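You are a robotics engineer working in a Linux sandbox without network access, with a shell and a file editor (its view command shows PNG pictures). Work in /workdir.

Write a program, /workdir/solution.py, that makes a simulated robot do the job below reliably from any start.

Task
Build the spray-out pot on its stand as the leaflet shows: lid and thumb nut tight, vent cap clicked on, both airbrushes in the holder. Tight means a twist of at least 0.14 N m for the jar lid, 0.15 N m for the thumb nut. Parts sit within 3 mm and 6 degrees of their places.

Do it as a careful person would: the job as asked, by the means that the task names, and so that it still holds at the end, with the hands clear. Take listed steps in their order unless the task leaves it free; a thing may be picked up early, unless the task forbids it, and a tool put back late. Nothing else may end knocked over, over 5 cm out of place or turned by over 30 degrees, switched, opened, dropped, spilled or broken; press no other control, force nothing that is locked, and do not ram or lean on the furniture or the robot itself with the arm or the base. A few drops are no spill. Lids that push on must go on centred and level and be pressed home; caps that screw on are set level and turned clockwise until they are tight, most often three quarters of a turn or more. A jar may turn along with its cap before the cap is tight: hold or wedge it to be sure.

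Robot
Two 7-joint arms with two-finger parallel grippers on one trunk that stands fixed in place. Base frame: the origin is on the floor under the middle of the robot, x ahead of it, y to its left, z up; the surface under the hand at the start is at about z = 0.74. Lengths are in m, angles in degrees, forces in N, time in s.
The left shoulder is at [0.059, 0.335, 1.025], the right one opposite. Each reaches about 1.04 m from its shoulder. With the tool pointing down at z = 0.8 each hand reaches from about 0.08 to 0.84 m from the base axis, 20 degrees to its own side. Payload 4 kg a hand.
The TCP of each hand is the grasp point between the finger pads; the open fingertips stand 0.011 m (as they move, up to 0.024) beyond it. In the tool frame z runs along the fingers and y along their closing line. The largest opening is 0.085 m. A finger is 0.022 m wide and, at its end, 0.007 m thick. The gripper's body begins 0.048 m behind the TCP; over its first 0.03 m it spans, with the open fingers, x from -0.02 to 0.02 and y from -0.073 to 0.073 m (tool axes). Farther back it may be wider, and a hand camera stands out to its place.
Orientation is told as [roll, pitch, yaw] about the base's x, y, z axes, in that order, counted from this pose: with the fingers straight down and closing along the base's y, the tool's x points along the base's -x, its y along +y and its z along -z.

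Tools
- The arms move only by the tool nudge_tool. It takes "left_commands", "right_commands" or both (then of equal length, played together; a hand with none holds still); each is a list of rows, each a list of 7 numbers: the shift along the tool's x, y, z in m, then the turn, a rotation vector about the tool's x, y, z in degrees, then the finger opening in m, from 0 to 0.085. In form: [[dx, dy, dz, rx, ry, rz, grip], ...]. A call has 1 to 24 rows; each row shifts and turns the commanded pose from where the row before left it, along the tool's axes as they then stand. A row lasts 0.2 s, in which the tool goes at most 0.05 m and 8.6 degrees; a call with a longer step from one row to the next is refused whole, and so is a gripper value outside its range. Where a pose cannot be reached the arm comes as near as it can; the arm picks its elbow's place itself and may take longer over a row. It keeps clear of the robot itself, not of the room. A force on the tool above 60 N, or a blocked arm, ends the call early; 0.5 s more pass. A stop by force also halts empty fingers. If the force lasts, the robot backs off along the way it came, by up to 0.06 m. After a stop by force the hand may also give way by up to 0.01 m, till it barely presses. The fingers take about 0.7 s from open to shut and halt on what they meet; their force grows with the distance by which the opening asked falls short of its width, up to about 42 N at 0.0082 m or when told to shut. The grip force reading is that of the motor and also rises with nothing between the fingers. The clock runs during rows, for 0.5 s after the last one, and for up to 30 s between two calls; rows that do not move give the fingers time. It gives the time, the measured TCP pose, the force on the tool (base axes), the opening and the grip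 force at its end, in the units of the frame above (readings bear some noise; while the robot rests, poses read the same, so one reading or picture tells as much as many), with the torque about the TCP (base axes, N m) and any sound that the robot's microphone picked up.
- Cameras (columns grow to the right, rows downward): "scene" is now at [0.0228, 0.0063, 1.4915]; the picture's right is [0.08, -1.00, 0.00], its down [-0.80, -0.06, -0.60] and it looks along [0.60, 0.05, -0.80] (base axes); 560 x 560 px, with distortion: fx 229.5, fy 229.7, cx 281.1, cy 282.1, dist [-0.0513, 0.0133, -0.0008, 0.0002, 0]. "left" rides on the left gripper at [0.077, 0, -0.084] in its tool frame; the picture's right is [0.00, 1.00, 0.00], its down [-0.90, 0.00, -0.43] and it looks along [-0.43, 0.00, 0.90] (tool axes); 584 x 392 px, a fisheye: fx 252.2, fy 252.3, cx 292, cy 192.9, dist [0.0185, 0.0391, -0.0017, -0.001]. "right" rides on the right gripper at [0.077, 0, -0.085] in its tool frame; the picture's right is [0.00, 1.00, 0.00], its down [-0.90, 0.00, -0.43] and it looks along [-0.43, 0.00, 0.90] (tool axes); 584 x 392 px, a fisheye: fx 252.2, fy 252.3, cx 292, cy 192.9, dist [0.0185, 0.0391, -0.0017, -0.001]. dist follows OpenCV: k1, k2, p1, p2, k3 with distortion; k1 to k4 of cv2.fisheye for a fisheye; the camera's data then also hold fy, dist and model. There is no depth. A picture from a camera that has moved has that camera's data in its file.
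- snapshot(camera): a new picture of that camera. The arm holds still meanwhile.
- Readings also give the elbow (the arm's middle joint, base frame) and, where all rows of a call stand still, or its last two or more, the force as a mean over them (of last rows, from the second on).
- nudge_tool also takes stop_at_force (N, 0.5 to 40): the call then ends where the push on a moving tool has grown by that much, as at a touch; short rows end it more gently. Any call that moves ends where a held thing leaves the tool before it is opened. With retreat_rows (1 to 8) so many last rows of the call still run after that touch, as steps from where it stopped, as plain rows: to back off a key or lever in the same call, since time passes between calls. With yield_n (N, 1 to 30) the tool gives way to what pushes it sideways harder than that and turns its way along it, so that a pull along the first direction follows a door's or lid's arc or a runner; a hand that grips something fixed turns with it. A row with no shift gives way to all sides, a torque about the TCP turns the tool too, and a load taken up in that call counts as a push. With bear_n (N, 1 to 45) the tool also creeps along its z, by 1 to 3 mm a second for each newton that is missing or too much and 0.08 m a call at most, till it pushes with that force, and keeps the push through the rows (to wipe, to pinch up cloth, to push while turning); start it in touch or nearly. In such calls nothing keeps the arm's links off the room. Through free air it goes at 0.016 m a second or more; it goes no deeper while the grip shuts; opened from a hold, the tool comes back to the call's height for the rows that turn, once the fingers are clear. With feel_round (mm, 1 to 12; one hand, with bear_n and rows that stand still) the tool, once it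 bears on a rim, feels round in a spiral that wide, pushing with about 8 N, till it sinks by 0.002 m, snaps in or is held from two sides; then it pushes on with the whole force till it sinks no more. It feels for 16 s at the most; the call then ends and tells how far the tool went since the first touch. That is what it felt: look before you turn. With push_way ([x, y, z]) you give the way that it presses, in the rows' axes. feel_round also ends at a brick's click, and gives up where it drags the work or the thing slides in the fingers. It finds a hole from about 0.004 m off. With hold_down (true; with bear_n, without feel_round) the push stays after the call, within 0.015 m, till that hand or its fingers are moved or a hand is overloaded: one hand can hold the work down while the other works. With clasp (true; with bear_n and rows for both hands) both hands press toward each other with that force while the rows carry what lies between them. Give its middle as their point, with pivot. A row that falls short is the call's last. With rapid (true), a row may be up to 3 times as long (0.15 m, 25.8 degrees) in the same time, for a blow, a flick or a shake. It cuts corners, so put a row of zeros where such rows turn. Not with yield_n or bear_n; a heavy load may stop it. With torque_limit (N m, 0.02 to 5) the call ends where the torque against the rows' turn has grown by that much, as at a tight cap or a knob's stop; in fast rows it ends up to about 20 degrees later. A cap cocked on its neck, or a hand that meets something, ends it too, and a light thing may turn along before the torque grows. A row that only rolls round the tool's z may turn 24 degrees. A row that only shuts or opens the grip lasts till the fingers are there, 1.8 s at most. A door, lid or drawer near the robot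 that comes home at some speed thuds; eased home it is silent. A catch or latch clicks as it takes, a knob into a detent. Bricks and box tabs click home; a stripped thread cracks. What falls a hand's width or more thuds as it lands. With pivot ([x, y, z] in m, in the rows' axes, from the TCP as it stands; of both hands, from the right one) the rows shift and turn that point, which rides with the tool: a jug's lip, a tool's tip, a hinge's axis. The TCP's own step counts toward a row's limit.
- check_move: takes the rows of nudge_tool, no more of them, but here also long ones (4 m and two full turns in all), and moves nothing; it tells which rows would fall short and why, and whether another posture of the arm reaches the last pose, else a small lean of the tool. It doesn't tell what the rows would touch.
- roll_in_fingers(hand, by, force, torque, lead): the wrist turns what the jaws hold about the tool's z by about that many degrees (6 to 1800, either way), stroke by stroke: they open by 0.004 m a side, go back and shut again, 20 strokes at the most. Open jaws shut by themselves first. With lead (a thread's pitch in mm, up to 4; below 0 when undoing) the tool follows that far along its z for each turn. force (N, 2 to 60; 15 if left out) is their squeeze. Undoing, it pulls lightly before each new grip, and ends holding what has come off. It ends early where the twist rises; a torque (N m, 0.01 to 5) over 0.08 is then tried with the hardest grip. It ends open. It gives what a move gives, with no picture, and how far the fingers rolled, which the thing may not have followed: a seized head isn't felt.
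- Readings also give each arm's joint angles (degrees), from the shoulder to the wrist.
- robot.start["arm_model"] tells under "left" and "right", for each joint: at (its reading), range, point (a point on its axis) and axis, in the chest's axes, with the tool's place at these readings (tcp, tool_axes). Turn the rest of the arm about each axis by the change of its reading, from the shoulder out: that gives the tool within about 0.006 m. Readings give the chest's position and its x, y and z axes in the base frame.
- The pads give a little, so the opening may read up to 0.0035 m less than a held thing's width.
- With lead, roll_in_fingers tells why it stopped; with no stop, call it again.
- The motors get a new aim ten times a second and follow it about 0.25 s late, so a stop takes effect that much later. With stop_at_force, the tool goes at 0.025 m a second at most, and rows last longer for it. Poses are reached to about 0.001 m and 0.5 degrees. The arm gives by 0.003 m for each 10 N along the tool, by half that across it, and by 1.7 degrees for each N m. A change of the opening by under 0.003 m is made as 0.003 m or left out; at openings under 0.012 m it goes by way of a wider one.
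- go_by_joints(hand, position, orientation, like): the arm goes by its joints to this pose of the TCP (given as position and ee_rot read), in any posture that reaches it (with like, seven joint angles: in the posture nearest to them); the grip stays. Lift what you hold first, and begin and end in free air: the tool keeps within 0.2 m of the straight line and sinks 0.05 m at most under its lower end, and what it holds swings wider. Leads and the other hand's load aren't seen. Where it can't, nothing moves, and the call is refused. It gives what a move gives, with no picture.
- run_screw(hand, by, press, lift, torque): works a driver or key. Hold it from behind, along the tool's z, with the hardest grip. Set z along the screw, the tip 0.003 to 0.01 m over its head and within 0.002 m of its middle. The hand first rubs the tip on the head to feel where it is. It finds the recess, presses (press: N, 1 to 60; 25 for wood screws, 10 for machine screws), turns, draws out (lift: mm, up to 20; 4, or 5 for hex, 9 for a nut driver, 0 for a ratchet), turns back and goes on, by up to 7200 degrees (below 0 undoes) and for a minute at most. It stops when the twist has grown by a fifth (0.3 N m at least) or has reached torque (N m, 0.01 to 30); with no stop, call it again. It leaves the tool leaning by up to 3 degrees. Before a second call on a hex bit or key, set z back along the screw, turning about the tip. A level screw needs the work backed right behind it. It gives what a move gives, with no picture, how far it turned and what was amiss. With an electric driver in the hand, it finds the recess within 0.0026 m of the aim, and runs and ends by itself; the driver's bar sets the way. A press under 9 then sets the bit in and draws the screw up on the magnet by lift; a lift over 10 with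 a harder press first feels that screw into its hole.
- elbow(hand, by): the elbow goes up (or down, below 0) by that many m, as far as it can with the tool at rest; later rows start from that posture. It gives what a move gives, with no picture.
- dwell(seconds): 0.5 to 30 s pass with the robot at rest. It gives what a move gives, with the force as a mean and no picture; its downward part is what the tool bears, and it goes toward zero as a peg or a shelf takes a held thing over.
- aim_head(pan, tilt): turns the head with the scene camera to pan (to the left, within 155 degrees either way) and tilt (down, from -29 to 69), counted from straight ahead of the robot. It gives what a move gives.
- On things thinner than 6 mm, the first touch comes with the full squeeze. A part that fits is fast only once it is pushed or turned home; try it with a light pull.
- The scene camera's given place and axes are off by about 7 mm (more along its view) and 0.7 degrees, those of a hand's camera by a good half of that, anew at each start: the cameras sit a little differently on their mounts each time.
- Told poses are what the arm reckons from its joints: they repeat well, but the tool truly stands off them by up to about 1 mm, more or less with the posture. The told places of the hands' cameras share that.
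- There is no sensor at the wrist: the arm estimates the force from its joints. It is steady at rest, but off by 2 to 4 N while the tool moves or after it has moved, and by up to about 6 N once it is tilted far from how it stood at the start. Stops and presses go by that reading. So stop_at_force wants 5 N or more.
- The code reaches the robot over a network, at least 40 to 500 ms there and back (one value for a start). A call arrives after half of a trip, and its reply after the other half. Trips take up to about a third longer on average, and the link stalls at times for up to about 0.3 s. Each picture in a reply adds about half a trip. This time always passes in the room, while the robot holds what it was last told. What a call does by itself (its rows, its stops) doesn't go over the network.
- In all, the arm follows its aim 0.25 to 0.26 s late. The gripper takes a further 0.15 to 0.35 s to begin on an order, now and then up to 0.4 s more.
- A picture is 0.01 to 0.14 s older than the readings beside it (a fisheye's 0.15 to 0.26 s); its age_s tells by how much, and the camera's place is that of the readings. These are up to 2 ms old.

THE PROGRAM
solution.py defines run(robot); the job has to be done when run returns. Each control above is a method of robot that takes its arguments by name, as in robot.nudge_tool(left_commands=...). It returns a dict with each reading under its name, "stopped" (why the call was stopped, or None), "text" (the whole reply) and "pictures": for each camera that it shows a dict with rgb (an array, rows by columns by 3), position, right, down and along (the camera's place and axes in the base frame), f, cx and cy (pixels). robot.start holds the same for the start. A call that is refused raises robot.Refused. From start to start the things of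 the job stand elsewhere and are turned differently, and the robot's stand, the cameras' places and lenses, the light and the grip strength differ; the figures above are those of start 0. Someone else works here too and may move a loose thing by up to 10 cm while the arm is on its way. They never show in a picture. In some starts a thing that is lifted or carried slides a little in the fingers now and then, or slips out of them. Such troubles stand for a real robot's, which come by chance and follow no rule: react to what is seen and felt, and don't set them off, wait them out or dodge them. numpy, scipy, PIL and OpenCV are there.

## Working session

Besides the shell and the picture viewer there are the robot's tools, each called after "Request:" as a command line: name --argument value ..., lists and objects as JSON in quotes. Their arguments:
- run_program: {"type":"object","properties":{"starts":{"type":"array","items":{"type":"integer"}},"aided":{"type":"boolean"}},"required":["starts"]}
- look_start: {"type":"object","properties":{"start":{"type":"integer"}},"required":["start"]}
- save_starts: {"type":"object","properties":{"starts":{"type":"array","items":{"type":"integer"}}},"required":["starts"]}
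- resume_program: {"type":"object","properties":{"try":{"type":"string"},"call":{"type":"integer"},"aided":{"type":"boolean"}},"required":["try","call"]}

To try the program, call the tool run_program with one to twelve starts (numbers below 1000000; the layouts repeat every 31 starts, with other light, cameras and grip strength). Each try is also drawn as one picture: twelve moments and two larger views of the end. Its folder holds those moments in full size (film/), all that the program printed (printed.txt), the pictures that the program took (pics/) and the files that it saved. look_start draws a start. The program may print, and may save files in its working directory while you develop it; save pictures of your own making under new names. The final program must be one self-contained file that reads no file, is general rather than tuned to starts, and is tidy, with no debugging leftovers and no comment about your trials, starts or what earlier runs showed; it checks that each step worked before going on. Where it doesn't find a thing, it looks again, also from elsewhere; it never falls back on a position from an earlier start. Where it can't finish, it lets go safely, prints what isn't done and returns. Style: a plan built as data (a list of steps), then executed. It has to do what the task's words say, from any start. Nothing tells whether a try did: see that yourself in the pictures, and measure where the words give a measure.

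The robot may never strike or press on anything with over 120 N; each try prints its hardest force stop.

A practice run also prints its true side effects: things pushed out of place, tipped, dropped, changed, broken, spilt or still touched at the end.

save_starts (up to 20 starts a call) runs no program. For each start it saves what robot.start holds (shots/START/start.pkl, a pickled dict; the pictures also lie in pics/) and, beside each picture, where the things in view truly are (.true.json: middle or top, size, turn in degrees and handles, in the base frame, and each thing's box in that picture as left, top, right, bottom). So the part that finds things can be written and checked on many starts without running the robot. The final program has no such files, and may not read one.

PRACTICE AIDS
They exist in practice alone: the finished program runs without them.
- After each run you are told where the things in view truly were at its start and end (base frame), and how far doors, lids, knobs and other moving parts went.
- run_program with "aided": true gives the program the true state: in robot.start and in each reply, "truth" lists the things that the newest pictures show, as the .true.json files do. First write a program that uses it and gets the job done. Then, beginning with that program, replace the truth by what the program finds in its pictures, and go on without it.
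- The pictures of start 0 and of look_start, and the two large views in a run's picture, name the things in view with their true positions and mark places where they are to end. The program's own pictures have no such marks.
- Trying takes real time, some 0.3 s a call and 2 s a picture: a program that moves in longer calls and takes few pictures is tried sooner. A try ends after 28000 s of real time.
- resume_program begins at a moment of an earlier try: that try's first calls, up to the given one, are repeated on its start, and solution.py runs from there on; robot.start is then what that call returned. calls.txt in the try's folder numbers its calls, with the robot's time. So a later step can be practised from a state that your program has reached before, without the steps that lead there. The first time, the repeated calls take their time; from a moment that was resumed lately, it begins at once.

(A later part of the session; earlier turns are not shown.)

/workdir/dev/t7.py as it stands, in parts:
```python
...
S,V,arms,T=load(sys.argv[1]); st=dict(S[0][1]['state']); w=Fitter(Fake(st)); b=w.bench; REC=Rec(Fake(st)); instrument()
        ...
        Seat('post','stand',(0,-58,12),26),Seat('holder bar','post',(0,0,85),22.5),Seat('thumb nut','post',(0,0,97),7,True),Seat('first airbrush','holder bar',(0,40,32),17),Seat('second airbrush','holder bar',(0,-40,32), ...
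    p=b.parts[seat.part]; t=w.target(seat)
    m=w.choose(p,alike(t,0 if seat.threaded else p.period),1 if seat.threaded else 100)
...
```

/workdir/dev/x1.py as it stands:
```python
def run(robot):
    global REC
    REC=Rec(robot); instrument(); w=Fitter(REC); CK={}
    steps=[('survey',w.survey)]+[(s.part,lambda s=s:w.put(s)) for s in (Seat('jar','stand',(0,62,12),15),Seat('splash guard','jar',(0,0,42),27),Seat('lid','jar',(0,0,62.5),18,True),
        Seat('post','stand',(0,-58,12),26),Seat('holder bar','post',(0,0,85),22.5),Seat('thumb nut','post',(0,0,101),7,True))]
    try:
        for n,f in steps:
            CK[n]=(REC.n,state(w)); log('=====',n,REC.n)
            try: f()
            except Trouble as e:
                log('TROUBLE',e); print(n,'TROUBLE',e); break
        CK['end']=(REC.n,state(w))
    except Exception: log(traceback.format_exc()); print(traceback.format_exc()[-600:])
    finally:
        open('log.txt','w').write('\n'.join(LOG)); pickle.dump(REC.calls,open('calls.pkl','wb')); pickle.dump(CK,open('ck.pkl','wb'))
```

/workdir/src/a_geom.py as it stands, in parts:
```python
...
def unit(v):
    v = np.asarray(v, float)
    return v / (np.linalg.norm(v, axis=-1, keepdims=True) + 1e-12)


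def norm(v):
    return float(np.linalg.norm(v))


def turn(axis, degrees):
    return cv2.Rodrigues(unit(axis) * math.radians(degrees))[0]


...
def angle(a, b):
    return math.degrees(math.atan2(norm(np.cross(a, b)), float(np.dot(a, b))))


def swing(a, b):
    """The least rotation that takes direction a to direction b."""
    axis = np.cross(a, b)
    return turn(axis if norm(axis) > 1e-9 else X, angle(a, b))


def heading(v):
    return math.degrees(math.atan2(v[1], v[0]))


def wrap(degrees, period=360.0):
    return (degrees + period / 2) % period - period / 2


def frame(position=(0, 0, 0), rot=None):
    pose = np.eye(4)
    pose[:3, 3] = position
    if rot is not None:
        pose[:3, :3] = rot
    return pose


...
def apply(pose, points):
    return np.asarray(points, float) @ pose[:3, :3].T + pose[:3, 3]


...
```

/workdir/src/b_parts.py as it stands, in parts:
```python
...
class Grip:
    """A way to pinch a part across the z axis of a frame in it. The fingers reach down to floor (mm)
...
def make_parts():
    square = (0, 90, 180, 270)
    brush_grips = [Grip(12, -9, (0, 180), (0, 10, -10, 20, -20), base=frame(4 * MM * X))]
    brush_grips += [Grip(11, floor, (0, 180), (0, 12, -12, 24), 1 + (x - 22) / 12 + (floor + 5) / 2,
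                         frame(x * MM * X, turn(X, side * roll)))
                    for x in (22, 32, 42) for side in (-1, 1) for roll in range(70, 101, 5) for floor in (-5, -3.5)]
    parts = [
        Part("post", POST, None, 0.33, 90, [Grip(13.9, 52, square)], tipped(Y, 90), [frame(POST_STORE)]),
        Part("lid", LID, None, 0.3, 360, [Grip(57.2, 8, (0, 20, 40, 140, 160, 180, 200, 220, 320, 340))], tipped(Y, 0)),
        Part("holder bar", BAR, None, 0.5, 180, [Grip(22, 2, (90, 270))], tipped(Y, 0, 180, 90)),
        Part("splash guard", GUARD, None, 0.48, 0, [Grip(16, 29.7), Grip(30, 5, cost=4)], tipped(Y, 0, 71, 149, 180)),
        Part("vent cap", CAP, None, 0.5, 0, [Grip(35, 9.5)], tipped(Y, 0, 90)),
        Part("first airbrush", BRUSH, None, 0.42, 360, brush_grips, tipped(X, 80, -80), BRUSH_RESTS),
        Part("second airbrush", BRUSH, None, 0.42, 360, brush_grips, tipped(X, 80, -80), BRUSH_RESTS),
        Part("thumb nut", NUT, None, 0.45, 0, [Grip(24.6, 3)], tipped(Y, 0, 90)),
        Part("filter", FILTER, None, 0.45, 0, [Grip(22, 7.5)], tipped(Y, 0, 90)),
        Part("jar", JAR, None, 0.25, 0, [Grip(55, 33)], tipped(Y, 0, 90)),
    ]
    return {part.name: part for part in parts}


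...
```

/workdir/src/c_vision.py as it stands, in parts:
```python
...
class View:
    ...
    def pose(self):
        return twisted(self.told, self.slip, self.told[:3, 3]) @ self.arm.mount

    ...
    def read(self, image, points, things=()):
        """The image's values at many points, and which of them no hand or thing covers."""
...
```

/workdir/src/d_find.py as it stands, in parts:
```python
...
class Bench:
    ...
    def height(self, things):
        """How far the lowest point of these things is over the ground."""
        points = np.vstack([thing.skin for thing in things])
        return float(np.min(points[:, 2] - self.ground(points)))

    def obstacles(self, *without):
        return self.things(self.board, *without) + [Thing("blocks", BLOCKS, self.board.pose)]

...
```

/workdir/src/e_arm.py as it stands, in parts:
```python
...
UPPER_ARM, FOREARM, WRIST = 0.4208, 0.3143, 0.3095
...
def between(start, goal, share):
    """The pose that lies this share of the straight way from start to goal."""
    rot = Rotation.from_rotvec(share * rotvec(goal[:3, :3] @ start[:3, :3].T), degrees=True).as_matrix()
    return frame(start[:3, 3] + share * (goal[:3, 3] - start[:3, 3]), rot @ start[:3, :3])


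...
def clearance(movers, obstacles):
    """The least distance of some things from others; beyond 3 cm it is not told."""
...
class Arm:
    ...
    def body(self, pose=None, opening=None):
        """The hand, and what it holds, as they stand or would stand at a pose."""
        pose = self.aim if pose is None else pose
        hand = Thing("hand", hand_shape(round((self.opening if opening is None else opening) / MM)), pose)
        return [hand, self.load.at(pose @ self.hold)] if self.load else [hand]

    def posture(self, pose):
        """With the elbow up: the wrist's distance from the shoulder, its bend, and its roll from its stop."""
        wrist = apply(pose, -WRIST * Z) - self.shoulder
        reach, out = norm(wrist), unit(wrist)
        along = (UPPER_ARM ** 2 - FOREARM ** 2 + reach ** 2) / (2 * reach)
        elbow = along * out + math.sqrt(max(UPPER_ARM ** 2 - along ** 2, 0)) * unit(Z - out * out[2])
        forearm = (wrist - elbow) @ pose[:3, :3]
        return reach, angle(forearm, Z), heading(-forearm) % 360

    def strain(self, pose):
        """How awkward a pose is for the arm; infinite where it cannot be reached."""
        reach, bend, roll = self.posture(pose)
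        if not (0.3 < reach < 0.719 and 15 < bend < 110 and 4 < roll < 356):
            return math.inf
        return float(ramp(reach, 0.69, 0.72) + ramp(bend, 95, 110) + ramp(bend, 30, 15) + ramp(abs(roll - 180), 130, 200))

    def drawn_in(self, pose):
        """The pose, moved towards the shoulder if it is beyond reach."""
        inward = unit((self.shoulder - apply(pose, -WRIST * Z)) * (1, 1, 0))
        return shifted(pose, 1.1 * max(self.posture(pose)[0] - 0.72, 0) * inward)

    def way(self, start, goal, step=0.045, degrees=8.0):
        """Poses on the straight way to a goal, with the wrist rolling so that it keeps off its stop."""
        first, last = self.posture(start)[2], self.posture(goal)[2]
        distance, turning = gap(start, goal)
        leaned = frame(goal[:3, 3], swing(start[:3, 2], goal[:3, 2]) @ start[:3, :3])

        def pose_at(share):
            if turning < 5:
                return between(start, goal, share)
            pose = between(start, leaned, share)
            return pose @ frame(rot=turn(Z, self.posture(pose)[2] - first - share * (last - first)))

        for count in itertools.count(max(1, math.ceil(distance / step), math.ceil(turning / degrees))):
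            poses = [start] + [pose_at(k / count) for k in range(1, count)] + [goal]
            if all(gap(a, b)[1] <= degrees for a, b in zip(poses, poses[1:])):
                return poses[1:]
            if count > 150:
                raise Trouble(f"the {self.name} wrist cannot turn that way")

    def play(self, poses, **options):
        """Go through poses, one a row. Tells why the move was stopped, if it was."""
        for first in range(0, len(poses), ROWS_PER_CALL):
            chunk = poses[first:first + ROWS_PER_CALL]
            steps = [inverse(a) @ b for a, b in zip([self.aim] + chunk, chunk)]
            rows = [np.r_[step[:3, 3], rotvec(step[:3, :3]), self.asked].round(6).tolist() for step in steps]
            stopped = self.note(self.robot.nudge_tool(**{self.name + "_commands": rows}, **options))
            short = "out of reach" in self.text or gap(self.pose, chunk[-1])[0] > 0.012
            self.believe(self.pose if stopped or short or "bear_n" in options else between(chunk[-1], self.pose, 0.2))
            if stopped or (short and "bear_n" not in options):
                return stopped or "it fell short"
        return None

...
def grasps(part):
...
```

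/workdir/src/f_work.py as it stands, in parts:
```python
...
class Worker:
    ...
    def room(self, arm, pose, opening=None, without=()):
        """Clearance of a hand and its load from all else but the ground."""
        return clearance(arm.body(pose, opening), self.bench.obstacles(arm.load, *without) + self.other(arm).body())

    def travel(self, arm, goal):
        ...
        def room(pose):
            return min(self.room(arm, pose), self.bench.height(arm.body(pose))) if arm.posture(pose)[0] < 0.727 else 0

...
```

```bash
cd /workdir; python3 - <<'EOF'
p='src/e_arm.py'; s=open(p).read()
a=s.index('    def posture'); b=s.index('    def drawn_in')
s=s[:a]+'''    def posture(self, pose):
        """With the elbow up: the wrist's distance from the shoulder, its bend (below 0 if it is bent
        backwards) and its roll from its stop."""
        wrist = apply(pose, -WRIST * Z) - self.shoulder
        reach, out = norm(wrist), unit(wrist)
        along = (UPPER_ARM ** 2 - FOREARM ** 2 + reach ** 2) / (2 * reach)
        forearm = wrist - along * out - math.sqrt(max(UPPER_ARM ** 2 - along ** 2, 0)) * unit(Z - out * out[2])
        backwards = angle(np.cross(forearm, pose[:3, 2]), np.cross(Z, out)) > 125
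        return reach, angle(forearm, pose[:3, 2]) * (-1) ** backwards, heading(-forearm @ pose[:3, :3]) % 360

    def strain(self, pose):
        """How awkward a pose is for the arm; infinite where it cannot be reached."""
        reach, bend, roll = self.posture(pose)
        if not (0.3 < reach < 0.719 and 18 < bend < 110 and 4 < roll < 356):
            return math.inf
        return sum(max(excess, 0) for excess in (
            (reach - 0.69) / 0.03, (bend - 95) / 15, (38 - bend) / 10, (abs(roll - 180) - 125) / 50))

'''+s[b:]
a=s.index('        first, last = self.posture'); b=s.index('    def play')
s=s[:a]+'''        leaned = frame(goal[:3, 3], swing(start[:3, 2], goal[:3, 2]) @ start[:3, :3])
        distance, lean = gap(start, leaned)
        rolls = [self.posture(between(start, leaned, share))[2] for share in np.linspace(0, 1, 7)]
        roll = np.unwrap(rolls, period=360)[-1] - self.posture(goal)[2]
        if gap(start, goal)[1] < 5:
            roll = wrap(roll)
        count = max(1, math.ceil(distance / step), math.ceil(math.hypot(lean, roll) / degrees))
        return [between(start, leaned, k / count) @ frame(rot=turn(Z, roll * k / count)) for k in range(1, count + 1)]

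'''+s[b:]
s=s.replace("step=0.045, degrees=8.0","step=0.045, degrees=8.4")
open(p,'w').write(s)
p='src/f_work.py'; s=open(p).read()
s=s.replace("            return min(self.room(arm, pose), self.bench.height(arm.body(pose))) if arm.posture(pose)[0] < 0.727 else 0","""            reach, bend, _ = arm.posture(pose)
            return min(self.room(arm, pose), self.bench.height(arm.body(pose))) if reach < 0.727 and bend > 8 else 0""")
open(p,'w').write(s)
EOF
cd dev; python3 -c "import numpy; print(numpy.__version__)"; cat >> t7.py <<'EOF'
p=b.parts['second airbrush']; t=p.pose; p.pose=b.board.pose@BRUSH_RESTS[1]; a=w.arms[1]
for g in list(grasps(p))[:5]:
    print([ (o.name,round(1000*clearance(a.body(q@g.tool,op),[o]),1)) for q,op in ((p.pose,.034),(t,.024)) for o in b.obstacles(p) if clearance(a.body(q@g.tool,op),[o])<.012],clearance(a.body(p.pose@g.tool,.015),[p]))
EOF
python3 t7.py 008_start0 | tail -5
```

```text
2.3.5
[('blocks', np.float64(8.7)), ('holder bar', np.float64(7.5)), ('thumb nut', np.float64(4.7))] 0.0013999999999999777
[('blocks', np.float64(11.5)), ('holder bar', np.float64(7.5)), ('thumb nut', np.float64(5.9))] 0.0016104358273718693
[('blocks', np.float64(8.7)), ('holder bar', np.float64(6.8)), ('thumb nut', np.float64(4.5))] 0.0013999999999999777
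[('blocks', np.float64(9.8)), ('holder bar', np.float64(7.5)), ('thumb nut', np.float64(6.1))] 0.0015977571772042148
[('blocks', np.float64(8.3)), ('holder bar', np.float64(7.5)), ('thumb nut', np.float64(4.7))] 0.0013999999999999777
```

```bash
cd /workdir/dev; cat >> t7.py <<'EOF'
for g in list(grasps(p))[:10]: print(np.round(a.posture(p.pose@g.tool),3),np.round(a.posture(t@g.tool),3))
EOF
python3 t7.py 008_start0 | grep -v '^  ' | cut -c1-200
```

```text
(0.4437432253003984, 70.35461599245195, 54.24837422386255)
(0.4437815340908183, 70.35502961747267, 305.78688435610474)
CHOOSE jar left cost -0.4 open 0.077 take-tilt 0 give-tilt 0 tool [ 0.  0. 53.] postures [ 0.588 54.488 65.931] [ 0.625 61.552 56.044] 0.3s
CHOOSE splash guard None 0.2s
CHOOSE lid left cost -0.4 open 0.079 take-tilt 0 give-tilt 0 tool [ 0.   0.  27.5] postures [ 0.566 48.739 56.281] [ 0.631 65.532 66.044] 0.1s
CHOOSE filter left cost 3.3 open 0.044 take-tilt 1 give-tilt 24 tool [ 5.4 -0.  33.8] postures [  0.463  36.438 190.034] [  0.654  78.065 247.686] 1.0s
CHOOSE vent cap right cost 2.4 open 0.057 take-tilt 12 give-tilt 12 tool [-2.  -1.2 34.3] postures [  0.708  64.801 186.314] [  0.635  56.808 172.912] 0.2s
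CHOOSE post right cost 1.4 open 0.036 take-tilt 12 give-tilt 12 tool [-2.6  0.  77.9] postures [  0.646  53.868 170.192] [  0.573  45.227 144.854] 0.0s
CHOOSE holder bar right cost 4.4 open 0.044 take-tilt 36 give-tilt 36 tool [ 0.   8.2 27.8] postures [  0.697  65.937 274.22 ] [  0.569  55.976 287.586] 0.1s
CHOOSE thumb nut None 0.1s
CHOOSE first airbrush right cost 1.3 open 0.034 take-tilt 7 give-tilt 0 tool [ 4.   0.  15.1] postures [  0.53   38.99  170.039] [  0.666  75.967 150.268] 0.1s
CHOOSE second airbrush left cost 6.1 open 0.034 take-tilt 27 give-tilt 20 tool [-0.5  0.  17.5] postures [ 0.658 49.729 66.223] [ 0.643 56.629 51.322] 0.3s
[('blocks', np.float64(8.7)), ('holder bar', np.float64(7.5)), ('thumb nut', np.float64(4.7))] 0.0013999999999999777
[('blocks', np.float64(11.5)), ('holder bar', np.float64(7.5)), ('thumb nut', np.float64(5.9))] 0.0016104358273718693
[('blocks', np.float64(8.7)), ('holder bar', np.float64(6.8)), ('thumb nut', np.float64(4.5))] 0.0013999999999999777
[('blocks', np.float64(9.8)), ('holder bar', np.float64(7.5)), ('thumb nut', np.float64(6.1))] 0.0015977571772042148
[('blocks', np.float64(8.3)), ('holder bar', np.float64(7.5)), ('thumb nut', np.float64(4.7))] 0.0013999999999999777
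[  0.533  39.851 348.769] [  0.632  69.939 336.842]
[  0.588  57.675 351.36 ] [  0.681  88.088 339.17 ]
[  0.478  22.162 341.618] [  0.582  53.61  331.757]
[  0.641  75.694 352.488] [  0.727 111.571 338.826]
[  0.424   6.322 287.903] [  0.531  38.207 321.434]
[  0.533  39.851 168.769] [  0.632  69.939 156.842]
[  0.478  22.162 161.618] [  0.582  53.61  151.757]
[  0.588  57.675 171.36 ] [  0.681  88.088 159.17 ]
[  0.424   6.322 107.903] [  0.531  38.207 141.434]
[  0.641  75.694 172.488] [  0.727 111.571 158.826]
```

```bash
cd /workdir/dev; sed -i '/^p=b.parts\[.second/,$d' t7.py; sed -i "s/    p=b.parts\[seat.part\]; t=w.target(seat)/    p=b.parts[seat.part]; t=w.target(seat)\n    if seat.part=='second airbrush' and len(sys.argv)>2:\n        a=w.arms[1];print(describe(p),a.load)\n        for g in list(grasps(p))[5:10]: print([ (o.name,round(1000*clearance(a.body(q@g.tool,op),[o]),1)) for q,op in ((p.pose,.034),(t,.024)) for o in b.obstacles(p) if clearance(a.body(q@g.tool,op),[o])<.012],clearance(a.body(p.pose@g.tool,.015),[p]),a.strain(p.pose@g.tool),a.strain(t@g.tool))/" t7.py; python3 t7.py 008_start0 1 | head -8 | cut -c1-250
```

```text
(0.4437432253003984, 70.35461599245195, 54.24837422386255)
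(0.4437815340908183, 70.35502961747267, 305.78688435610474)
[ 610.7 -173.6  779.6] tilt 6.7 yaw -0.6 None
[('holder bar', np.float64(-0.5)), ('blocks', np.float64(8.4)), ('holder bar', np.float64(7.5)), ('thumb nut', np.float64(4.7))] 0.0013999999999622578 0 0
[('holder bar', np.float64(-0.4)), ('blocks', np.float64(9.4)), ('holder bar', np.float64(6.8)), ('thumb nut', np.float64(4.5))] 0.0013999999999622578 1.347732080108863 0
[('holder bar', np.float64(-0.5)), ('blocks', np.float64(11.1)), ('holder bar', np.float64(7.5)), ('thumb nut', np.float64(5.9))] 0.0016104358273532175 0 0
[('holder bar', np.float64(4.7)), ('blocks', np.float64(8.1)), ('holder bar', np.float64(7.5)), ('thumb nut', np.float64(4.7))] 0.0013999999999622856 inf 0
[('holder bar', np.float64(-0.5)), ('blocks', np.float64(9.5)), ('holder bar', np.float64(7.5)), ('thumb nut', np.float64(6.1))] 0.001597757177180567 0 inf
```

```bash
cd /workdir; python3 - <<'EOF'
p='src/b_parts.py'; s=open(p).read()
s=s.replace('''    brush_grips += [Grip(11, floor''','''    brush_grips += [Grip(12, -9, (0, 180), (0, 10, -10, 20, -20), 1.5, frame(19 * MM * X, turn(X, roll))) for roll in (-12, 12)]
    brush_grips += [Grip(11, floor''')
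open(p,'w').write(s)
EOF
cat > dev/mk.sh <<'EOF'
#!/bin/bash
cd /workdir; cat src/*.py dev/rec.py dev/$1 > solution.py; python3 -c "import solution"
EOF
chmod +x dev/mk.sh; dev/mk.sh x1.py; df -h /workdir | tail -1
```

```text
/dev/vda        252G  1.9G   80G   3% /
```

Request:
run_program --starts '[7,3,13]' --aided true

```text
start 7: the program ran to its end; ended at 296 s after 177 calls; force stops 0; side effects: p knob is still touched; picture: runs/010_start7/film.png
truly, at the start (base frame, m): jar middle [0.763, 0.38, 0.778], turned 152.0 degrees; splash guard middle [0.489, 0.401, 0.765], turned -38.0 degrees; vent filter middle [0.462, 0.054, 0.752], turned 114.0 degrees; square post middle [0.708, -0.15, 0.8], turned -90.0 degrees; holder bar middle [0.717, -0.022, 0.754], turned 70.0 degrees; red-handled airbrush middle [0.452, -0.102, 0.751], turned 39.0 degrees; red-handled airbrush middle [0.542, -0.243, 0.75], turned 35.0 degrees; jar lid middle [0.583, 0.401, 0.763], turned 92.0 degrees; vent cap middle [0.691, 0.282, 0.756], turned 60.0 degrees; thumb nut middle [0.679, -0.11, 0.753], turned 113.0 degrees; pot stand middle [0.563, 0.1, 0.765], turned -90.0 degrees; pot board middle [0.608, 0.1, 0.751], turned -90.0 degrees; ink middle [0.488, -0.395, 0.777], turned -90.0 degrees; fixative middle [0.558, -0.43, 0.777], turned -90.0 degrees; pot leaflet middle [0.872, 0.049, 0.873], turned -89.0 degrees; thinner middle [0.493, -0.465, 0.777], turned -90.0 degrees
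truly, at the end (base frame, m): jar middle [0.563, 0.162, 0.792], turned 94.0 degrees; splash guard middle [0.563, 0.163, 0.819], turned -69.0 degrees; vent filter middle [0.462, 0.054, 0.752], turned 114.0 degrees; square post middle [0.563, 0.042, 0.812], turned -90.0 degrees; holder bar middle [0.563, 0.042, 0.851], turned 92.0 degrees; red-handled airbrush middle [0.452, -0.102, 0.751], turned 39.0 degrees; red-handled airbrush middle [0.542, -0.243, 0.75], turned 35.0 degrees; jar lid middle [0.565, 0.161, 0.838], turned 57.0 degrees; vent cap middle [0.691, 0.282, 0.756], turned 60.0 degrees; thumb nut middle [0.564, 0.044, 0.883], turned 113.0 degrees; pot stand middle [0.563, 0.1, 0.765], turned -90.0 degrees; pot board middle [0.608, 0.1, 0.751], turned -90.0 degrees; pot leaflet middle [0.872, 0.049, 0.873], turned -89.0 degrees; pad box middle [0.523, 0.605, 0.754], turned -2.0 degrees
thumb nut TROUBLE the thumb nut does not sit in the hand as it should

start 3: the program ran to its end; ended at 125 s after 64 calls; force stops 0; side effects: none; picture: runs/010_start3/film.png
truly, at the start (base frame, m): jar middle [0.728, 0.356, 0.78], turned -111.0 degrees; splash guard middle [0.554, 0.326, 0.765], turned 165.0 degrees; vent filter middle [0.529, 0.041, 0.754], turned 85.0 degrees; square post middle [0.758, -0.2, 0.8], turned -90.0 degrees; holder bar middle [0.728, 0.08, 0.754], turned -90.0 degrees; red-handled airbrush middle [0.616, -0.124, 0.78], turned -90.0 degrees; red-handled airbrush middle [0.485, -0.126, 0.749], turned -22.0 degrees; jar lid middle [0.531, 0.221, 0.763], turned -116.0 degrees; vent cap middle [0.696, 0.187, 0.756], turned -111.0 degrees; thumb nut middle [0.768, 0.003, 0.753], turned 9.0 degrees; pot stand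 middle [0.613, 0.05, 0.765], turned -90.0 degrees; pot board middle [0.658, 0.05, 0.751], turned -90.0 degrees; pad box middle [0.573, 0.555, 0.754], turned -2.0 degrees; ink middle [0.538, -0.445, 0.777], turned -90.0 degrees
truly, at the end (base frame, m): jar middle [0.613, 0.112, 0.792], turned -140.0 degrees; splash guard middle [0.554, 0.326, 0.765], turned 165.0 degrees; vent filter middle [0.529, 0.041, 0.754], turned 85.0 degrees; square post middle [0.758, -0.2, 0.8], turned -90.0 degrees; holder bar middle [0.728, 0.08, 0.754], turned -90.0 degrees; red-handled airbrush middle [0.616, -0.124, 0.78], turned -90.0 degrees; red-handled airbrush middle [0.485, -0.126, 0.749], turned -22.0 degrees; jar lid middle [0.531, 0.221, 0.763], turned -116.0 degrees; vent cap middle [0.696, 0.187, 0.756], turned -111.0 degrees; thumb nut middle [0.768, 0.003, 0.753], turned 9.0 degrees; pot stand middle [0.613, 0.05, 0.765], turned -90.0 degrees; pot board middle [0.658, 0.05, 0.751], turned -90.0 degrees; pot leaflet middle [0.922, 0.067, 0.873], turned -93.0 degrees; ink middle [0.538, -0.445, 0.777], turned -90.0 degrees
jar TROUBLE the jar is not seen in its place

start 13: the program ran to its end; ended at 304 s after 176 calls; force stops 0; side effects: p knob is still touched; picture: runs/010_start13/film.png
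truly, at the start (base frame, m): jar middle [0.722, 0.242, 0.78], turned 7.0 degrees; splash guard middle [0.544, 0.119, 0.765], turned -41.0 degrees; vent filter middle [0.512, 0.012, 0.752], turned 38.0 degrees; square post middle [0.758, -0.3, 0.8], turned -90.0 degrees; holder bar middle [0.705, -0.153, 0.754], turned -94.0 degrees; red-handled airbrush middle [0.556, -0.386, 0.75], turned 55.0 degrees; red-handled airbrush middle [0.491, -0.177, 0.749], turned 48.0 degrees; jar lid middle [0.514, 0.23, 0.763], turned 70.0 degrees; vent cap middle [0.678, 0.128, 0.756], turned 56.0 degrees; thumb nut middle [0.732, -0.253, 0.753], turned -72.0 degrees; pot stand middle [0.613, -0.05, 0.765], turned -90.0 degrees; pad box middle [0.573, 0.455, 0.754], turned -2.0 degrees; pot board middle [0.658, -0.05, 0.751], turned -90.0 degrees; ink middle [0.538, -0.545, 0.777], turned -90.0 degrees; polish tin middle [0.563, 0.535, 0.753], turned -90.0 degrees
truly, at the end (base frame, m): jar middle [0.613, 0.011, 0.792], turned -23.0 degrees; splash guard middle [0.613, 0.011, 0.819], turned -40.0 degrees; vent filter middle [0.512, 0.012, 0.752], turned 38.0 degrees; square post middle [0.613, -0.108, 0.812], turned -90.0 degrees; holder bar middle [0.614, -0.107, 0.851], turned -90.0 degrees; red-handled airbrush middle [0.556, -0.386, 0.75], turned 55.0 degrees; red-handled airbrush middle [0.491, -0.177, 0.749], turned 48.0 degrees; jar lid middle [0.614, 0.009, 0.838], turned 30.0 degrees; vent cap middle [0.678, 0.128, 0.756], turned 56.0 degrees; thumb nut middle [0.613, -0.108, 0.882], turned -70.0 degrees; pot stand middle [0.613, -0.05, 0.765], turned -90.0 degrees; pot board middle [0.658, -0.05, 0.751], turned -90.0 degrees; pot leaflet middle [0.926, 0.022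, 0.873], turned -89.0 degrees
truly, parts that move: brown carton right bottom flap turns from 90 (shut) to 0 (open) degrees: -0 at the start, -0 to -0 on the way, -0 at the end; brown carton right wall turns from 90 (shut) to 0 (open) degrees: 2 at the start, 2 to 2 on the way, 2 at the end
thumb nut TROUBLE the thumb nut does not sit in the hand as it should
```

```bash
cd /workdir; grep -v ' snap' runs/010_start7/log.txt | grep -v 'FIND' | awk '/stop_at|bear_n|^[A-Z=]| n1 /' | cut -c1-290; head -5 runs/010_start7/calls.txt | cut -c1-200; du -sh runs/010_start7; grep SHOWS runs/010_start3/log.txt;  grep -E 'SHOWS|HOLD' runs/010_start13/log.txt | cut -c1-150
```

```text
===== survey 0
===== jar 40
CHOOSE jar left cost 1.9 open 0.077 take-tilt 4 give-tilt 12 tool [-1.7  0.4 54.8] postures [  0.705  76.484 160.038] [  0.507  40.024 105.103] 0.2s
  #42 t89.1 nudge l n1  [0.36, 0.4199, 1.0298] [-0.3, -0.1, 70.0] F [-0.8, 0.2, -2.2] T [0.13, -0.13, 0.11] op 0.0771 0.1 
SHOWS jar True [0.53] [757.  380.8 744.1] tilt 9.6 yaw -1.5 err [-0.3  0.6 -0. ] true tilt 10 yaw 152.0
  #46 t94.4 nudge l n1  [0.7633, 0.383, 0.8471] [2.4, 2.9, 163.7] F [0.4, 1.0, 0.1] T [-0.2, 0.16, 0.1] op 0.0771 0.0 
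  #47 t97.0 nudge l n10 {'stop_at_force': 9} [0.7645, 0.3811, 0.797] [2.4, 2.8, 163.8] F [0.6, -0.2, 0.7] T [0.05, 0.18, 0.33] op 0.0771 0.1 
  #48 t99.0 nudge l n1  [0.7647, 0.3812, 0.7975] [2.4, 2.8, 163.8] F [0.7, -0.1, 0.7] T [0.05, 0.19, 0.32] op 0.054 39.6 
  #51 t103.8 nudge l n1  [0.5617, 0.1638, 0.8378] [0.0, 12.2, 104.7] F [0.4, 0.8, -0.4] T [-0.02, -0.08, 0.2] op 0.054 39.9 
SHOWS jar True [0.66, 0.33] [561.6 162.6 783.7] tilt 0.4 yaw -60.4 err [-0.2  0.7 -0. ] true tilt 0 yaw 94.0
HOLD change [-0.4  0.  -0.9] [-0.3 -0.  -0.1] support [562.6 100.  745.9] tilt 0.0 yaw -0.2 stand [562.6 100.  745.9] tilt 0.0 yaw -0.2
  #57 t112.3 nudge l n1  [0.5628, 0.1628, 0.8303] [-0.5, 12.2, 104.9] F [0.1, 2.3, -0.3] T [-0.14, -0.04, 0.15] op 0.054 39.4 
  #58 t115.4 nudge l n12 {'stop_at_force': 6} [0.5627, 0.1635, 0.8117] [-0.5, 12.2, 104.9] F [-0.6, 0.5, 1.8] T [-0.07, 0.02, 0.32] op 0.054 39.6 stopped in row 12 (left hand): TOUCH
  #59 t116.6 nudge l n1  [0.5627, 0.1635, 0.8117] [-0.5, 12.2, 104.9] F [-0.7, 0.6, 1.5] T [-0.1, 0.0, 0.32] op 0.0664 0.0 
SHOWS jar True [0.84, 0.48] [563.1 162.7 757.2] tilt 0.3 yaw -60.8 err [ 0.2  0.6 -0.5] true tilt 0 yaw 94.0
===== splash guard 64
CHOOSE splash guard left cost 0.7 open 0.038 take-tilt 0 give-tilt 0 tool [ 0.   0.  53.8] postures [  0.443  36.024 110.572] [  0.55   54.981 108.115] 0.9s
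  #66 t127.9 nudge l n1  [0.5595, 0.1755, 0.8716] [-0.5, 12.2, 105.0] F [-1.3, 0.4, -1.1] T [-0.01, -0.25, -0.08] op 0.0384 0.0 
SHOWS splash guard True [0.83] [489.2 401.7 745.6] tilt 0.3 yaw -0.6 err [ 0.3  0.6 -0.3] true tilt 0 yaw -38.0
  #70 t133.5 nudge l n1  [0.4888, 0.4021, 0.814] [-0.1, -0.1, 119.5] F [-0.8, -0.4, 1.1] T [0.21, -0.03, 0.34] op 0.0384 0.0 
  #71 t134.7 nudge l n3 {'stop_at_force': 9} [0.4888, 0.4024, 0.7996] [-0.1, -0.1, 119.5] F [-0.4, 1.2, 0.8] T [-0.08, -0.08, 0.27] op 0.0384 0.1 
  #72 t136.1 nudge l n1  [0.4888, 0.4024, 0.7996] [-0.1, -0.1, 119.5] F [-0.4, 1.1, 0.9] T [-0.06, -0.07, 0.27] op 0.0148 39.8 
  #75 t140.8 nudge l n1  [0.5625, 0.1631, 0.8899] [0.0, 0.0, 89.0] F [0.0, 0.3, 0.8] T [0.07, -0.11, 0.2] op 0.0148 39.8 
SHOWS splash guard True [0.79, 0.67] [562.7 162.3 837.2] tilt 0.5 yaw -31.0 err [-0.4  1.2  0.3] true tilt 0 yaw -69.0
HOLD change [ 0.9 -0.1 -0.3] [ 0.3 -0.4  0. ] support [563.2 163.  757.3] tilt 0.3 yaw -60.7 stand [562.5 100.3 745.9] tilt 0.0 yaw -0.1
  #81 t149.2 nudge l n1  [0.5631, 0.1638, 0.883] [0.3, 0.4, 89.4] F [-0.6, 0.4, 0.9] T [0.08, -0.09, 0.14] op 0.0148 39.8 
  #82 t153.4 nudge l n18 {'stop_at_force': 6} [0.5636, 0.1638, 0.8537] [0.3, 0.3, 89.3] F [-0.5, -0.4, 2.0] T [0.04, -0.05, 0.16] op 0.0148 39.5 stopped in row 18 (left hand): TOUCH
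  #83 t154.6 nudge l n1  [0.5636, 0.1638, 0.8536] [0.3, 0.3, 89.3] F [-0.6, -0.5, 1.4] T [0.03, -0.1, 0.16] op 0.0267 0.0 
SHOWS splash guard True [0.78, 0.63] [563.3 162.8 799.9] tilt 0.4 yaw -30.7 err [-0.6  0.8 -0. ] true tilt 0 yaw -68.0
===== lid 88
CHOOSE lid left cost -0.3 open 0.079 take-tilt 0 give-tilt 0 tool [ 0.   0.  27.5] postures [  0.53   43.645 135.066] [  0.549  54.181 128.173] 0.1s
  #90 t164.9 nudge l n1  [0.5635, 0.1636, 0.8804] [0.3, 0.3, 89.4] F [0.5, 0.9, -1.5] T [-0.17, 0.11, 0.06] op 0.0799 0.2 
SHOWS lid True [0.65] [581.1 401.  745.6] tilt 0.3 yaw -177.0 err [ 0.6  0.  -0. ] true tilt 0 yaw 92.0
  #94 t169.1 nudge l n1  [0.5816, 0.4005, 0.8099] [0.0, -0.1, 142.8] F [-1.0, 1.0, 0.9] T [-0.17, -0.17, 0.32] op 0.0799 0.0 
  #95 t171.3 nudge l n8 {'stop_at_force': 9} [0.5813, 0.4008, 0.7726] [0.0, -0.1, 142.8] F [-0.3, 0.8, 0.4] T [-0.14, -0.17, 0.21] op 0.0799 0.0 
  #96 t173.2 nudge l n1  [0.5814, 0.4009, 0.7729] [0.0, -0.1, 142.8] F [-0.2, 0.9, 0.9] T [-0.16, -0.15, 0.22] op 0.0573 39.4 
  #99 t177.7 nudge l n1  [0.5639, 0.1623, 0.8759] [0.0, 0.4, 109.6] F [0.2, 0.9, 0.6] T [-0.15, 0.01, 0.3] op 0.0573 39.3 
SHOWS lid True [0.48, 0.59] [563.5 163.3 848. ] tilt 2.7 yaw 151.1 err [ 0.2  0.8 -0.5] true tilt 1 yaw 59.0
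HOLD change [-1.6 -0.1 -0. ] [ 0.9  2.2 -1.5] support [562.8 162.7 757.5] tilt 0.6 yaw -60.7 stand [562.7  99.8 745.9] tilt 0.0 yaw -0.0
  #105 t184.9 nudge l n1  [0.5638, 0.162, 0.8693] [0.8, -2.4, 107.7] F [0.1, 0.3, 0.9] T [-0.02, 0.04, 0.24] op 0.0573 39.8 
  #106 t188.5 nudge l n14 {'stop_at_force': 6} [0.5645, 0.1608, 0.8479] [0.7, -2.0, 107.7] F [0.3, 1.3, -0.4] T [-0.24, -0.01, 0.24] op 0.0573 39.3 stopped in row 14 (left hand): TOUCH
  #107 t189.7 nudge l n1  [0.5646, 0.1607, 0.8479] [0.6, -2.5, 107.7] F [-0.2, 0.9, -0.9] T [-0.17, -0.07, 0.25] op 0.07 0.1 
SHOWS lid True [0.67, 0.67] [562.1 163.6 818.9] tilt 0.6 yaw 148.2 err [-0.6  1.2 -1.7] true tilt 0 yaw 58.0
===== post 112
CHOOSE post right cost -0.2 open 0.036 take-tilt 0 give-tilt 0 tool [ 0.   0.  76.1] postures [  0.682  73.555 253.846] [  0.64   66.127 233.183] 0.1s
  #114 t199.2 nudge r n1  [0.5653, 0.0181, 0.8881] [-0.2, 51.0, -89.9] F [-1.1, 2.9, 0.6] T [-0.34, 0.19, -0.23] op 0.0356 0.0 
SHOWS post True [0.5] [ 707.4 -150.2  745.5] tilt 0.2 yaw 2.0 err [-0.5 -0.2 -0.8] true tilt 0 yaw -90.0
  #118 t203.5 nudge r n1  [0.7081, -0.1501, 0.884] [-0.3, 0.3, -88.2] F [0.5, -0.7, 0.2] T [0.13, 0.01, 0.24] op 0.0356 0.0 
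  #119 t206.8 nudge r n13 {'stop_at_force': 9} [0.7079, -0.1499, 0.8227] [-0.4, 0.2, -88.2] F [-0.3, 1.2, 1.0] T [-0.35, 0.12, 0.01] op 0.0356 0.1 
  #120 t208.2 nudge r n1  [0.7078, -0.1498, 0.8224] [-0.4, 0.2, -88.2] F [-0.6, 0.9, 0.9] T [-0.26, 0.13, 0.03] op 0.014 39.9 
  #123 t212.7 nudge r n1  [0.5622, 0.0417, 0.8704] [-0.2, 0.1, -89.9] F [-1.9, 0.5, 1.2] T [-0.33, -0.13, -0.03] op 0.014 39.3 
SHOWS post True [0.57, 0.35] [562.2  41.1 793.9] tilt 0.5 yaw -0.3 err [-0.5 -0.5 -0.4] true tilt 0 yaw -90.0
HOLD change [-0.4 -0.1  0.4] [ 0.1 -0.6  0.4] support [562.5 100.1 745.9] tilt 0.0 yaw -0.1 stand [562.5 100.1 745.9] tilt 0.0 yaw -0.1
  #129 t221.1 nudge r n1  [0.5625, 0.0428, 0.8634] [0.3, 0.2, -89.9] F [-0.5, -0.8, -0.4] T [-0.07, 0.0, 0.05] op 0.014 39.9 
  #130 t223.0 nudge r n17 {'stop_at_force': 6} [0.5622, 0.0423, 0.8583] [0.2, 0.6, -89.9] F [0.4, -0.8, 1.2] T [-0.22, 0.22, -0.11] op 0.014 40.2 stopped in row 6 (right hand): TOUCH
  #131 t232.2 nudge r n5 {'bear_n': 10, 'feel_round': 3} [0.5601, 0.0412, 0.8343] [1.5, 1.1, -89.9] F [-0.5, 0.5, 2.2] T [-0.38, -0.03, -0.07] op 0.014 39.4 the right tool went since the first touch: [-0.0021, -0.001, 0.0001] | stopped in row 5 (right hand): it sank and bears again, or is 
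  #132 t233.4 nudge r n1  [0.5601, 0.0411, 0.8342] [1.5, 1.1, -89.9] F [-0.5, 0.4, 1.4] T [-0.34, -0.06, -0.07] op 0.026 0.0 
SHOWS post True [0.54, 0.42] [562.2  41.1 757.4] tilt 0.5 yaw 2.2 err [-0.6 -0.6 -0.9] true tilt 0 yaw -90.0
===== holder bar 137
CHOOSE holder bar right cost 1.5 open 0.044 take-tilt 12 give-tilt 12 tool [-0.  -2.5 27.7] postures [  0.684  61.467 232.452] [  0.612  58.946 246.603] 0.0s
  #139 t243.5 nudge r n1  [0.5581, 0.0397, 0.907] [1.5, 1.1, -89.9] F [-0.6, -0.9, 0.6] T [-0.01, -0.13, 0.28] op 0.044 0.0 
SHOWS holder bar True [0.86] [716.3 -22.2 745.5] tilt 0.0 yaw -20.3 err [-0.7 -0.2 -0.6] true tilt 0 yaw 70.0
  #143 t247.9 nudge r n1  [0.7137, -0.0303, 0.8025] [-0.1, 12.2, -110.4] F [0.5, -0.4, 1.2] T [-0.08, 0.2, 0.05] op 0.044 0.0 
  #144 t249.7 nudge r n6 {'stop_at_force': 9} [0.7156, -0.0247, 0.7734] [0.1, 11.7, -110.4] F [-0.1, 0.7, 2.8] T [-0.34, 0.08, -0.11] op 0.044 0.0 
  #145 t251.1 nudge r n1  [0.7156, -0.0249, 0.7727] [0.1, 11.6, -110.4] F [0.6, 0.6, 2.8] T [-0.43, 0.2, -0.08] op 0.022 39.6 
  #148 t255.2 nudge r n1  [0.5626, 0.0384, 0.9029] [-0.1, 12.1, -87.6] F [-0.4, -0.6, 0.8] T [-0.12, -0.01, 0.11] op 0.022 40.2 
SHOWS holder bar True [0.84, 0.68] [562.7  40.6 875.3] tilt 0.9 yaw 2.4 err [-0.2 -0.4 -0.8] true tilt 0 yaw 92.0
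HOLD change [ 0.4  0.1 -0.7] [0.7 0.3 0.2] support [561.9  41.5 757.3] tilt 0.5 yaw 1.5 stand [562.2 100.1 745.9] tilt 0.0 yaw -0.4
  #154 t262.7 nudge r n1  [0.5623, 0.04, 0.8952] [0.9, 11.6, -88.2] F [0.4, 2.2, 1.1] T [-0.37, 0.07, -0.11] op 0.022 39.7 
  #155 t266.7 nudge r n16 {'stop_at_force': 6} [0.5621, 0.0403, 0.8704] [0.8, 11.6, -88.2] F [0.6, 0.8, 1.4] T [-0.36, 0.25, 0.02] op 0.022 39.3 stopped in row 16 (right hand): TOUCH
  #156 t267.7 nudge r n1  [0.5621, 0.0403, 0.8703] [0.8, 11.6, -88.2] F [0.8, 1.1, 0.7] T [-0.36, 0.23, 0.02] op 0.0344 0.0 
SHOWS holder bar True [0.81, 0.78] [562.3  41.9 842.7] tilt 1.0 yaw 1.6 err [-0.5 -0.1 -0.4] true tilt 0 yaw 92.0
===== thumb nut 161
CHOOSE thumb nut right cost 0.0 open 0.047 take-tilt 0 give-tilt 0 tool [ 0.   0.  26.8] postures [  0.661  64.617 251.375] [  0.651  72.808 234.638] 0.4s
  #163 t277.2 nudge r n1  [0.5617, 0.0317, 0.9105] [0.8, 11.6, -88.2] F [0.8, 1.4, 0.9] T [-0.31, 0.23, -0.24] op 0.0463 0.0 
SHOWS thumb nut True [0.69] [ 678.2 -109.5  745.5] tilt 0.1 yaw 1.4 err [-0.8  0.5 -0.2] true tilt 0 yaw 113.0
  #167 t281.4 nudge r n1  [0.6779, -0.1092, 0.7913] [0.0, 0.3, -88.6] F [-1.4, -0.5, 0.6] T [0.04, -0.29, 0.09] op 0.0463 0.0 
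  #168 t282.9 nudge r n4 {'stop_at_force': 9} [0.6777, -0.1097, 0.7725] [-0.1, 0.3, -88.6] F [0.4, 0.7, 2.6] T [-0.18, 0.15, 0.09] op 0.0463 0.1 
  #169 t284.8 nudge r n1  [0.6778, -0.1097, 0.7727] [-0.1, 0.3, -88.6] F [0.4, 1.0, 2.9] T [-0.19, 0.14, 0.07] op 0.0248 39.1 
  #172 t289.4 nudge r n1  [0.5626, 0.0438, 0.9019] [0.0, -0.3, -88.6] F [0.5, -0.7, 1.2] T [-0.1, 0.22, 0.02] op 0.0248 39.8 
SHOWS thumb nut False [0.43, 0.47] [563.3  44.1 874.4] tilt 7.1 yaw 1.4 err [-0.7 -0.8 -1.4] true tilt 1 yaw 113.0
TROUBLE the thumb nut does not sit in the hand as it should
1 2.2 s go_by_joints
2 4.9 s go_by_joints
3 6.9 s nudge_tool
4 8.0 s dwell
5 8.1 s snapshot
28M	runs/010_start7
SHOWS jar True [0.59] [728.7 356.4 746. ] tilt 0.2 yaw -2.0 err [0.6 0.5 0.3] true tilt 0 yaw -111.0
SHOWS jar True [0.34, 0.21] [616.  114.  782.8] tilt 2.1 yaw -30.1 err [ 0.9  0.2 -0.9] true tilt 0 yaw -139.0
SHOWS jar False [0.2, 0.28] [616.5 111.2 757.6] tilt 4.1 yaw -29.7 err [ 1.1 -1.1 -0.2] true tilt 0 yaw -140.0
SHOWS jar True [0.63] [722.3 242.  745.9] tilt 0.1 yaw -1.1 err [0.3 0.  0.2] true tilt 0 yaw 7.0
SHOWS jar True [0.43, 0.27] [614.3  12.8 783.6] tilt 1.8 yaw -29.8 err [ 0.3  0.3 -0.1] true tilt 0 yaw -22.0
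HOLD change [ 0.5 -0.  -0.6] [ 0.1 -1.8 -0. ] support [613.4 -49.9 746.1] tilt 0.0 yaw -0.1 stand [613.4 -49.9 746.1] tilt 0.0 yaw -0.1
SHOWS jar True [0.7, 0.42] [613.8  11.5 757.7] tilt 0.6 yaw -30.2 err [-0.1 -0.2  0. ] true tilt 0 yaw -22.0
SHOWS splash guard True [0.82] [544.6 119.5 746. ] tilt 0.1 yaw -1.8 err [0.5 0.5 0.1] true tilt 0 yaw -41.0
SHOWS splash guard True [0.71, 0.69] [614.2  11.7 837. ] tilt 0.4 yaw 0.1 err [ 0.2 -0.2  0.1] true tilt 0 yaw -39.0
HOLD change [-0.1 -0.2 -0.2] [0.2 0.3 0. ] support [613.6  11.4 757.5] tilt 0.6 yaw -30.2 stand [613.5 -50.3 746.1] tilt 0.0 yaw -0.1
SHOWS splash guard True [0.77, 0.64] [614.2  11.9 800.2] tilt 1.4 yaw -0.4 err [0.3 0.5 0.3] true tilt 0 yaw -40.0
SHOWS lid True [0.47] [515.3 230.7 745.1] tilt 10.6 yaw 159.0 err [ 0.3 -0.1 -0.4] true tilt 11 yaw 70.0
SHOWS lid True [0.42, 0.46] [614.7  10.7 847.6] tilt 1.8 yaw 120.0 err [ 0.9 -2.  -1.1] true tilt 0 yaw 30.0
HOLD change [-1.4 -0.1  0.5] [-0.9  1.7  0.1] support [614.   11.3 757.7] tilt 0.1 yaw -30.1 stand [613.3 -49.8 746.1] tilt 0.0 yaw 0.0
SHOWS lid True [0.48, 0.48] [613.7  10.1 819.4] tilt 1.1 yaw 120.2 err [ 0.7 -0.8 -1.1] true tilt 0 yaw 30.0
SHOWS post True [0.53] [ 758.4 -300.2  746.1] tilt 0.1 yaw 1.5 err [ 0.5 -0.2 -0.2] true tilt 0 yaw -90.0
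SHOWS post True [0.53, 0.36] [ 612.7 -108.4  793.6] tilt 0.5 yaw -0.1 err [ 0.2 -1.6  0.3] true tilt 0 yaw -90.0
HOLD change [-0.4 -0.1  0.4] [0.3 0.3 0.1] support [612.9 -50.2 746.1] tilt 0.0 yaw 0.1 stand [612.9 -50.2 746.1] tilt 0.0 yaw 0.1
SHOWS post True [0.46, 0.34] [ 612.9 -110.2  756.7] tilt 1.0 yaw -0.2 err [ 0.3 -1.3 -1.6] true tilt 0 yaw -90.0
SHOWS holder bar True [0.88] [ 705.3 -153.3  746.1] tilt 0.1 yaw -4.2 err [ 0.3 -0.3 -0. ] true tilt 0 yaw -94.0
SHOWS holder bar True [0.8, 0.72] [ 613.8 -109.7  873. ] tilt 0.5 yaw -0.2 err [-0.1 -1.7 -1.1] true tilt 0 yaw -90.0
HOLD change [-0.6 -0.1  1. ] [ 0.1 -0.5 -0. ] support [ 613.1 -109.8  756.7] tilt 1.0 yaw -0.1 stand [613.1 -49.6 746.1] tilt 0.0 yaw 0.0
SHOWS holder bar True [0.84, 0.79] [ 613.7 -108.   842.3] tilt 0.2 yaw -0.4 err [-0.3 -1.  -0.8] true tilt 0 yaw -90.0
SHOWS thumb nut True [0.68] [ 732.8 -252.8  746. ] tilt 0.1 yaw -2.0 err [0.8 0.1 0.3] true tilt 0 yaw -72.0
SHOWS thumb nut False [0.47, 0.39] [ 613.8 -108.3  874.4] tilt 5.7 yaw 0.2 err [ 0.6 -1.  -0.4] true tilt 0 yaw -70.0
```

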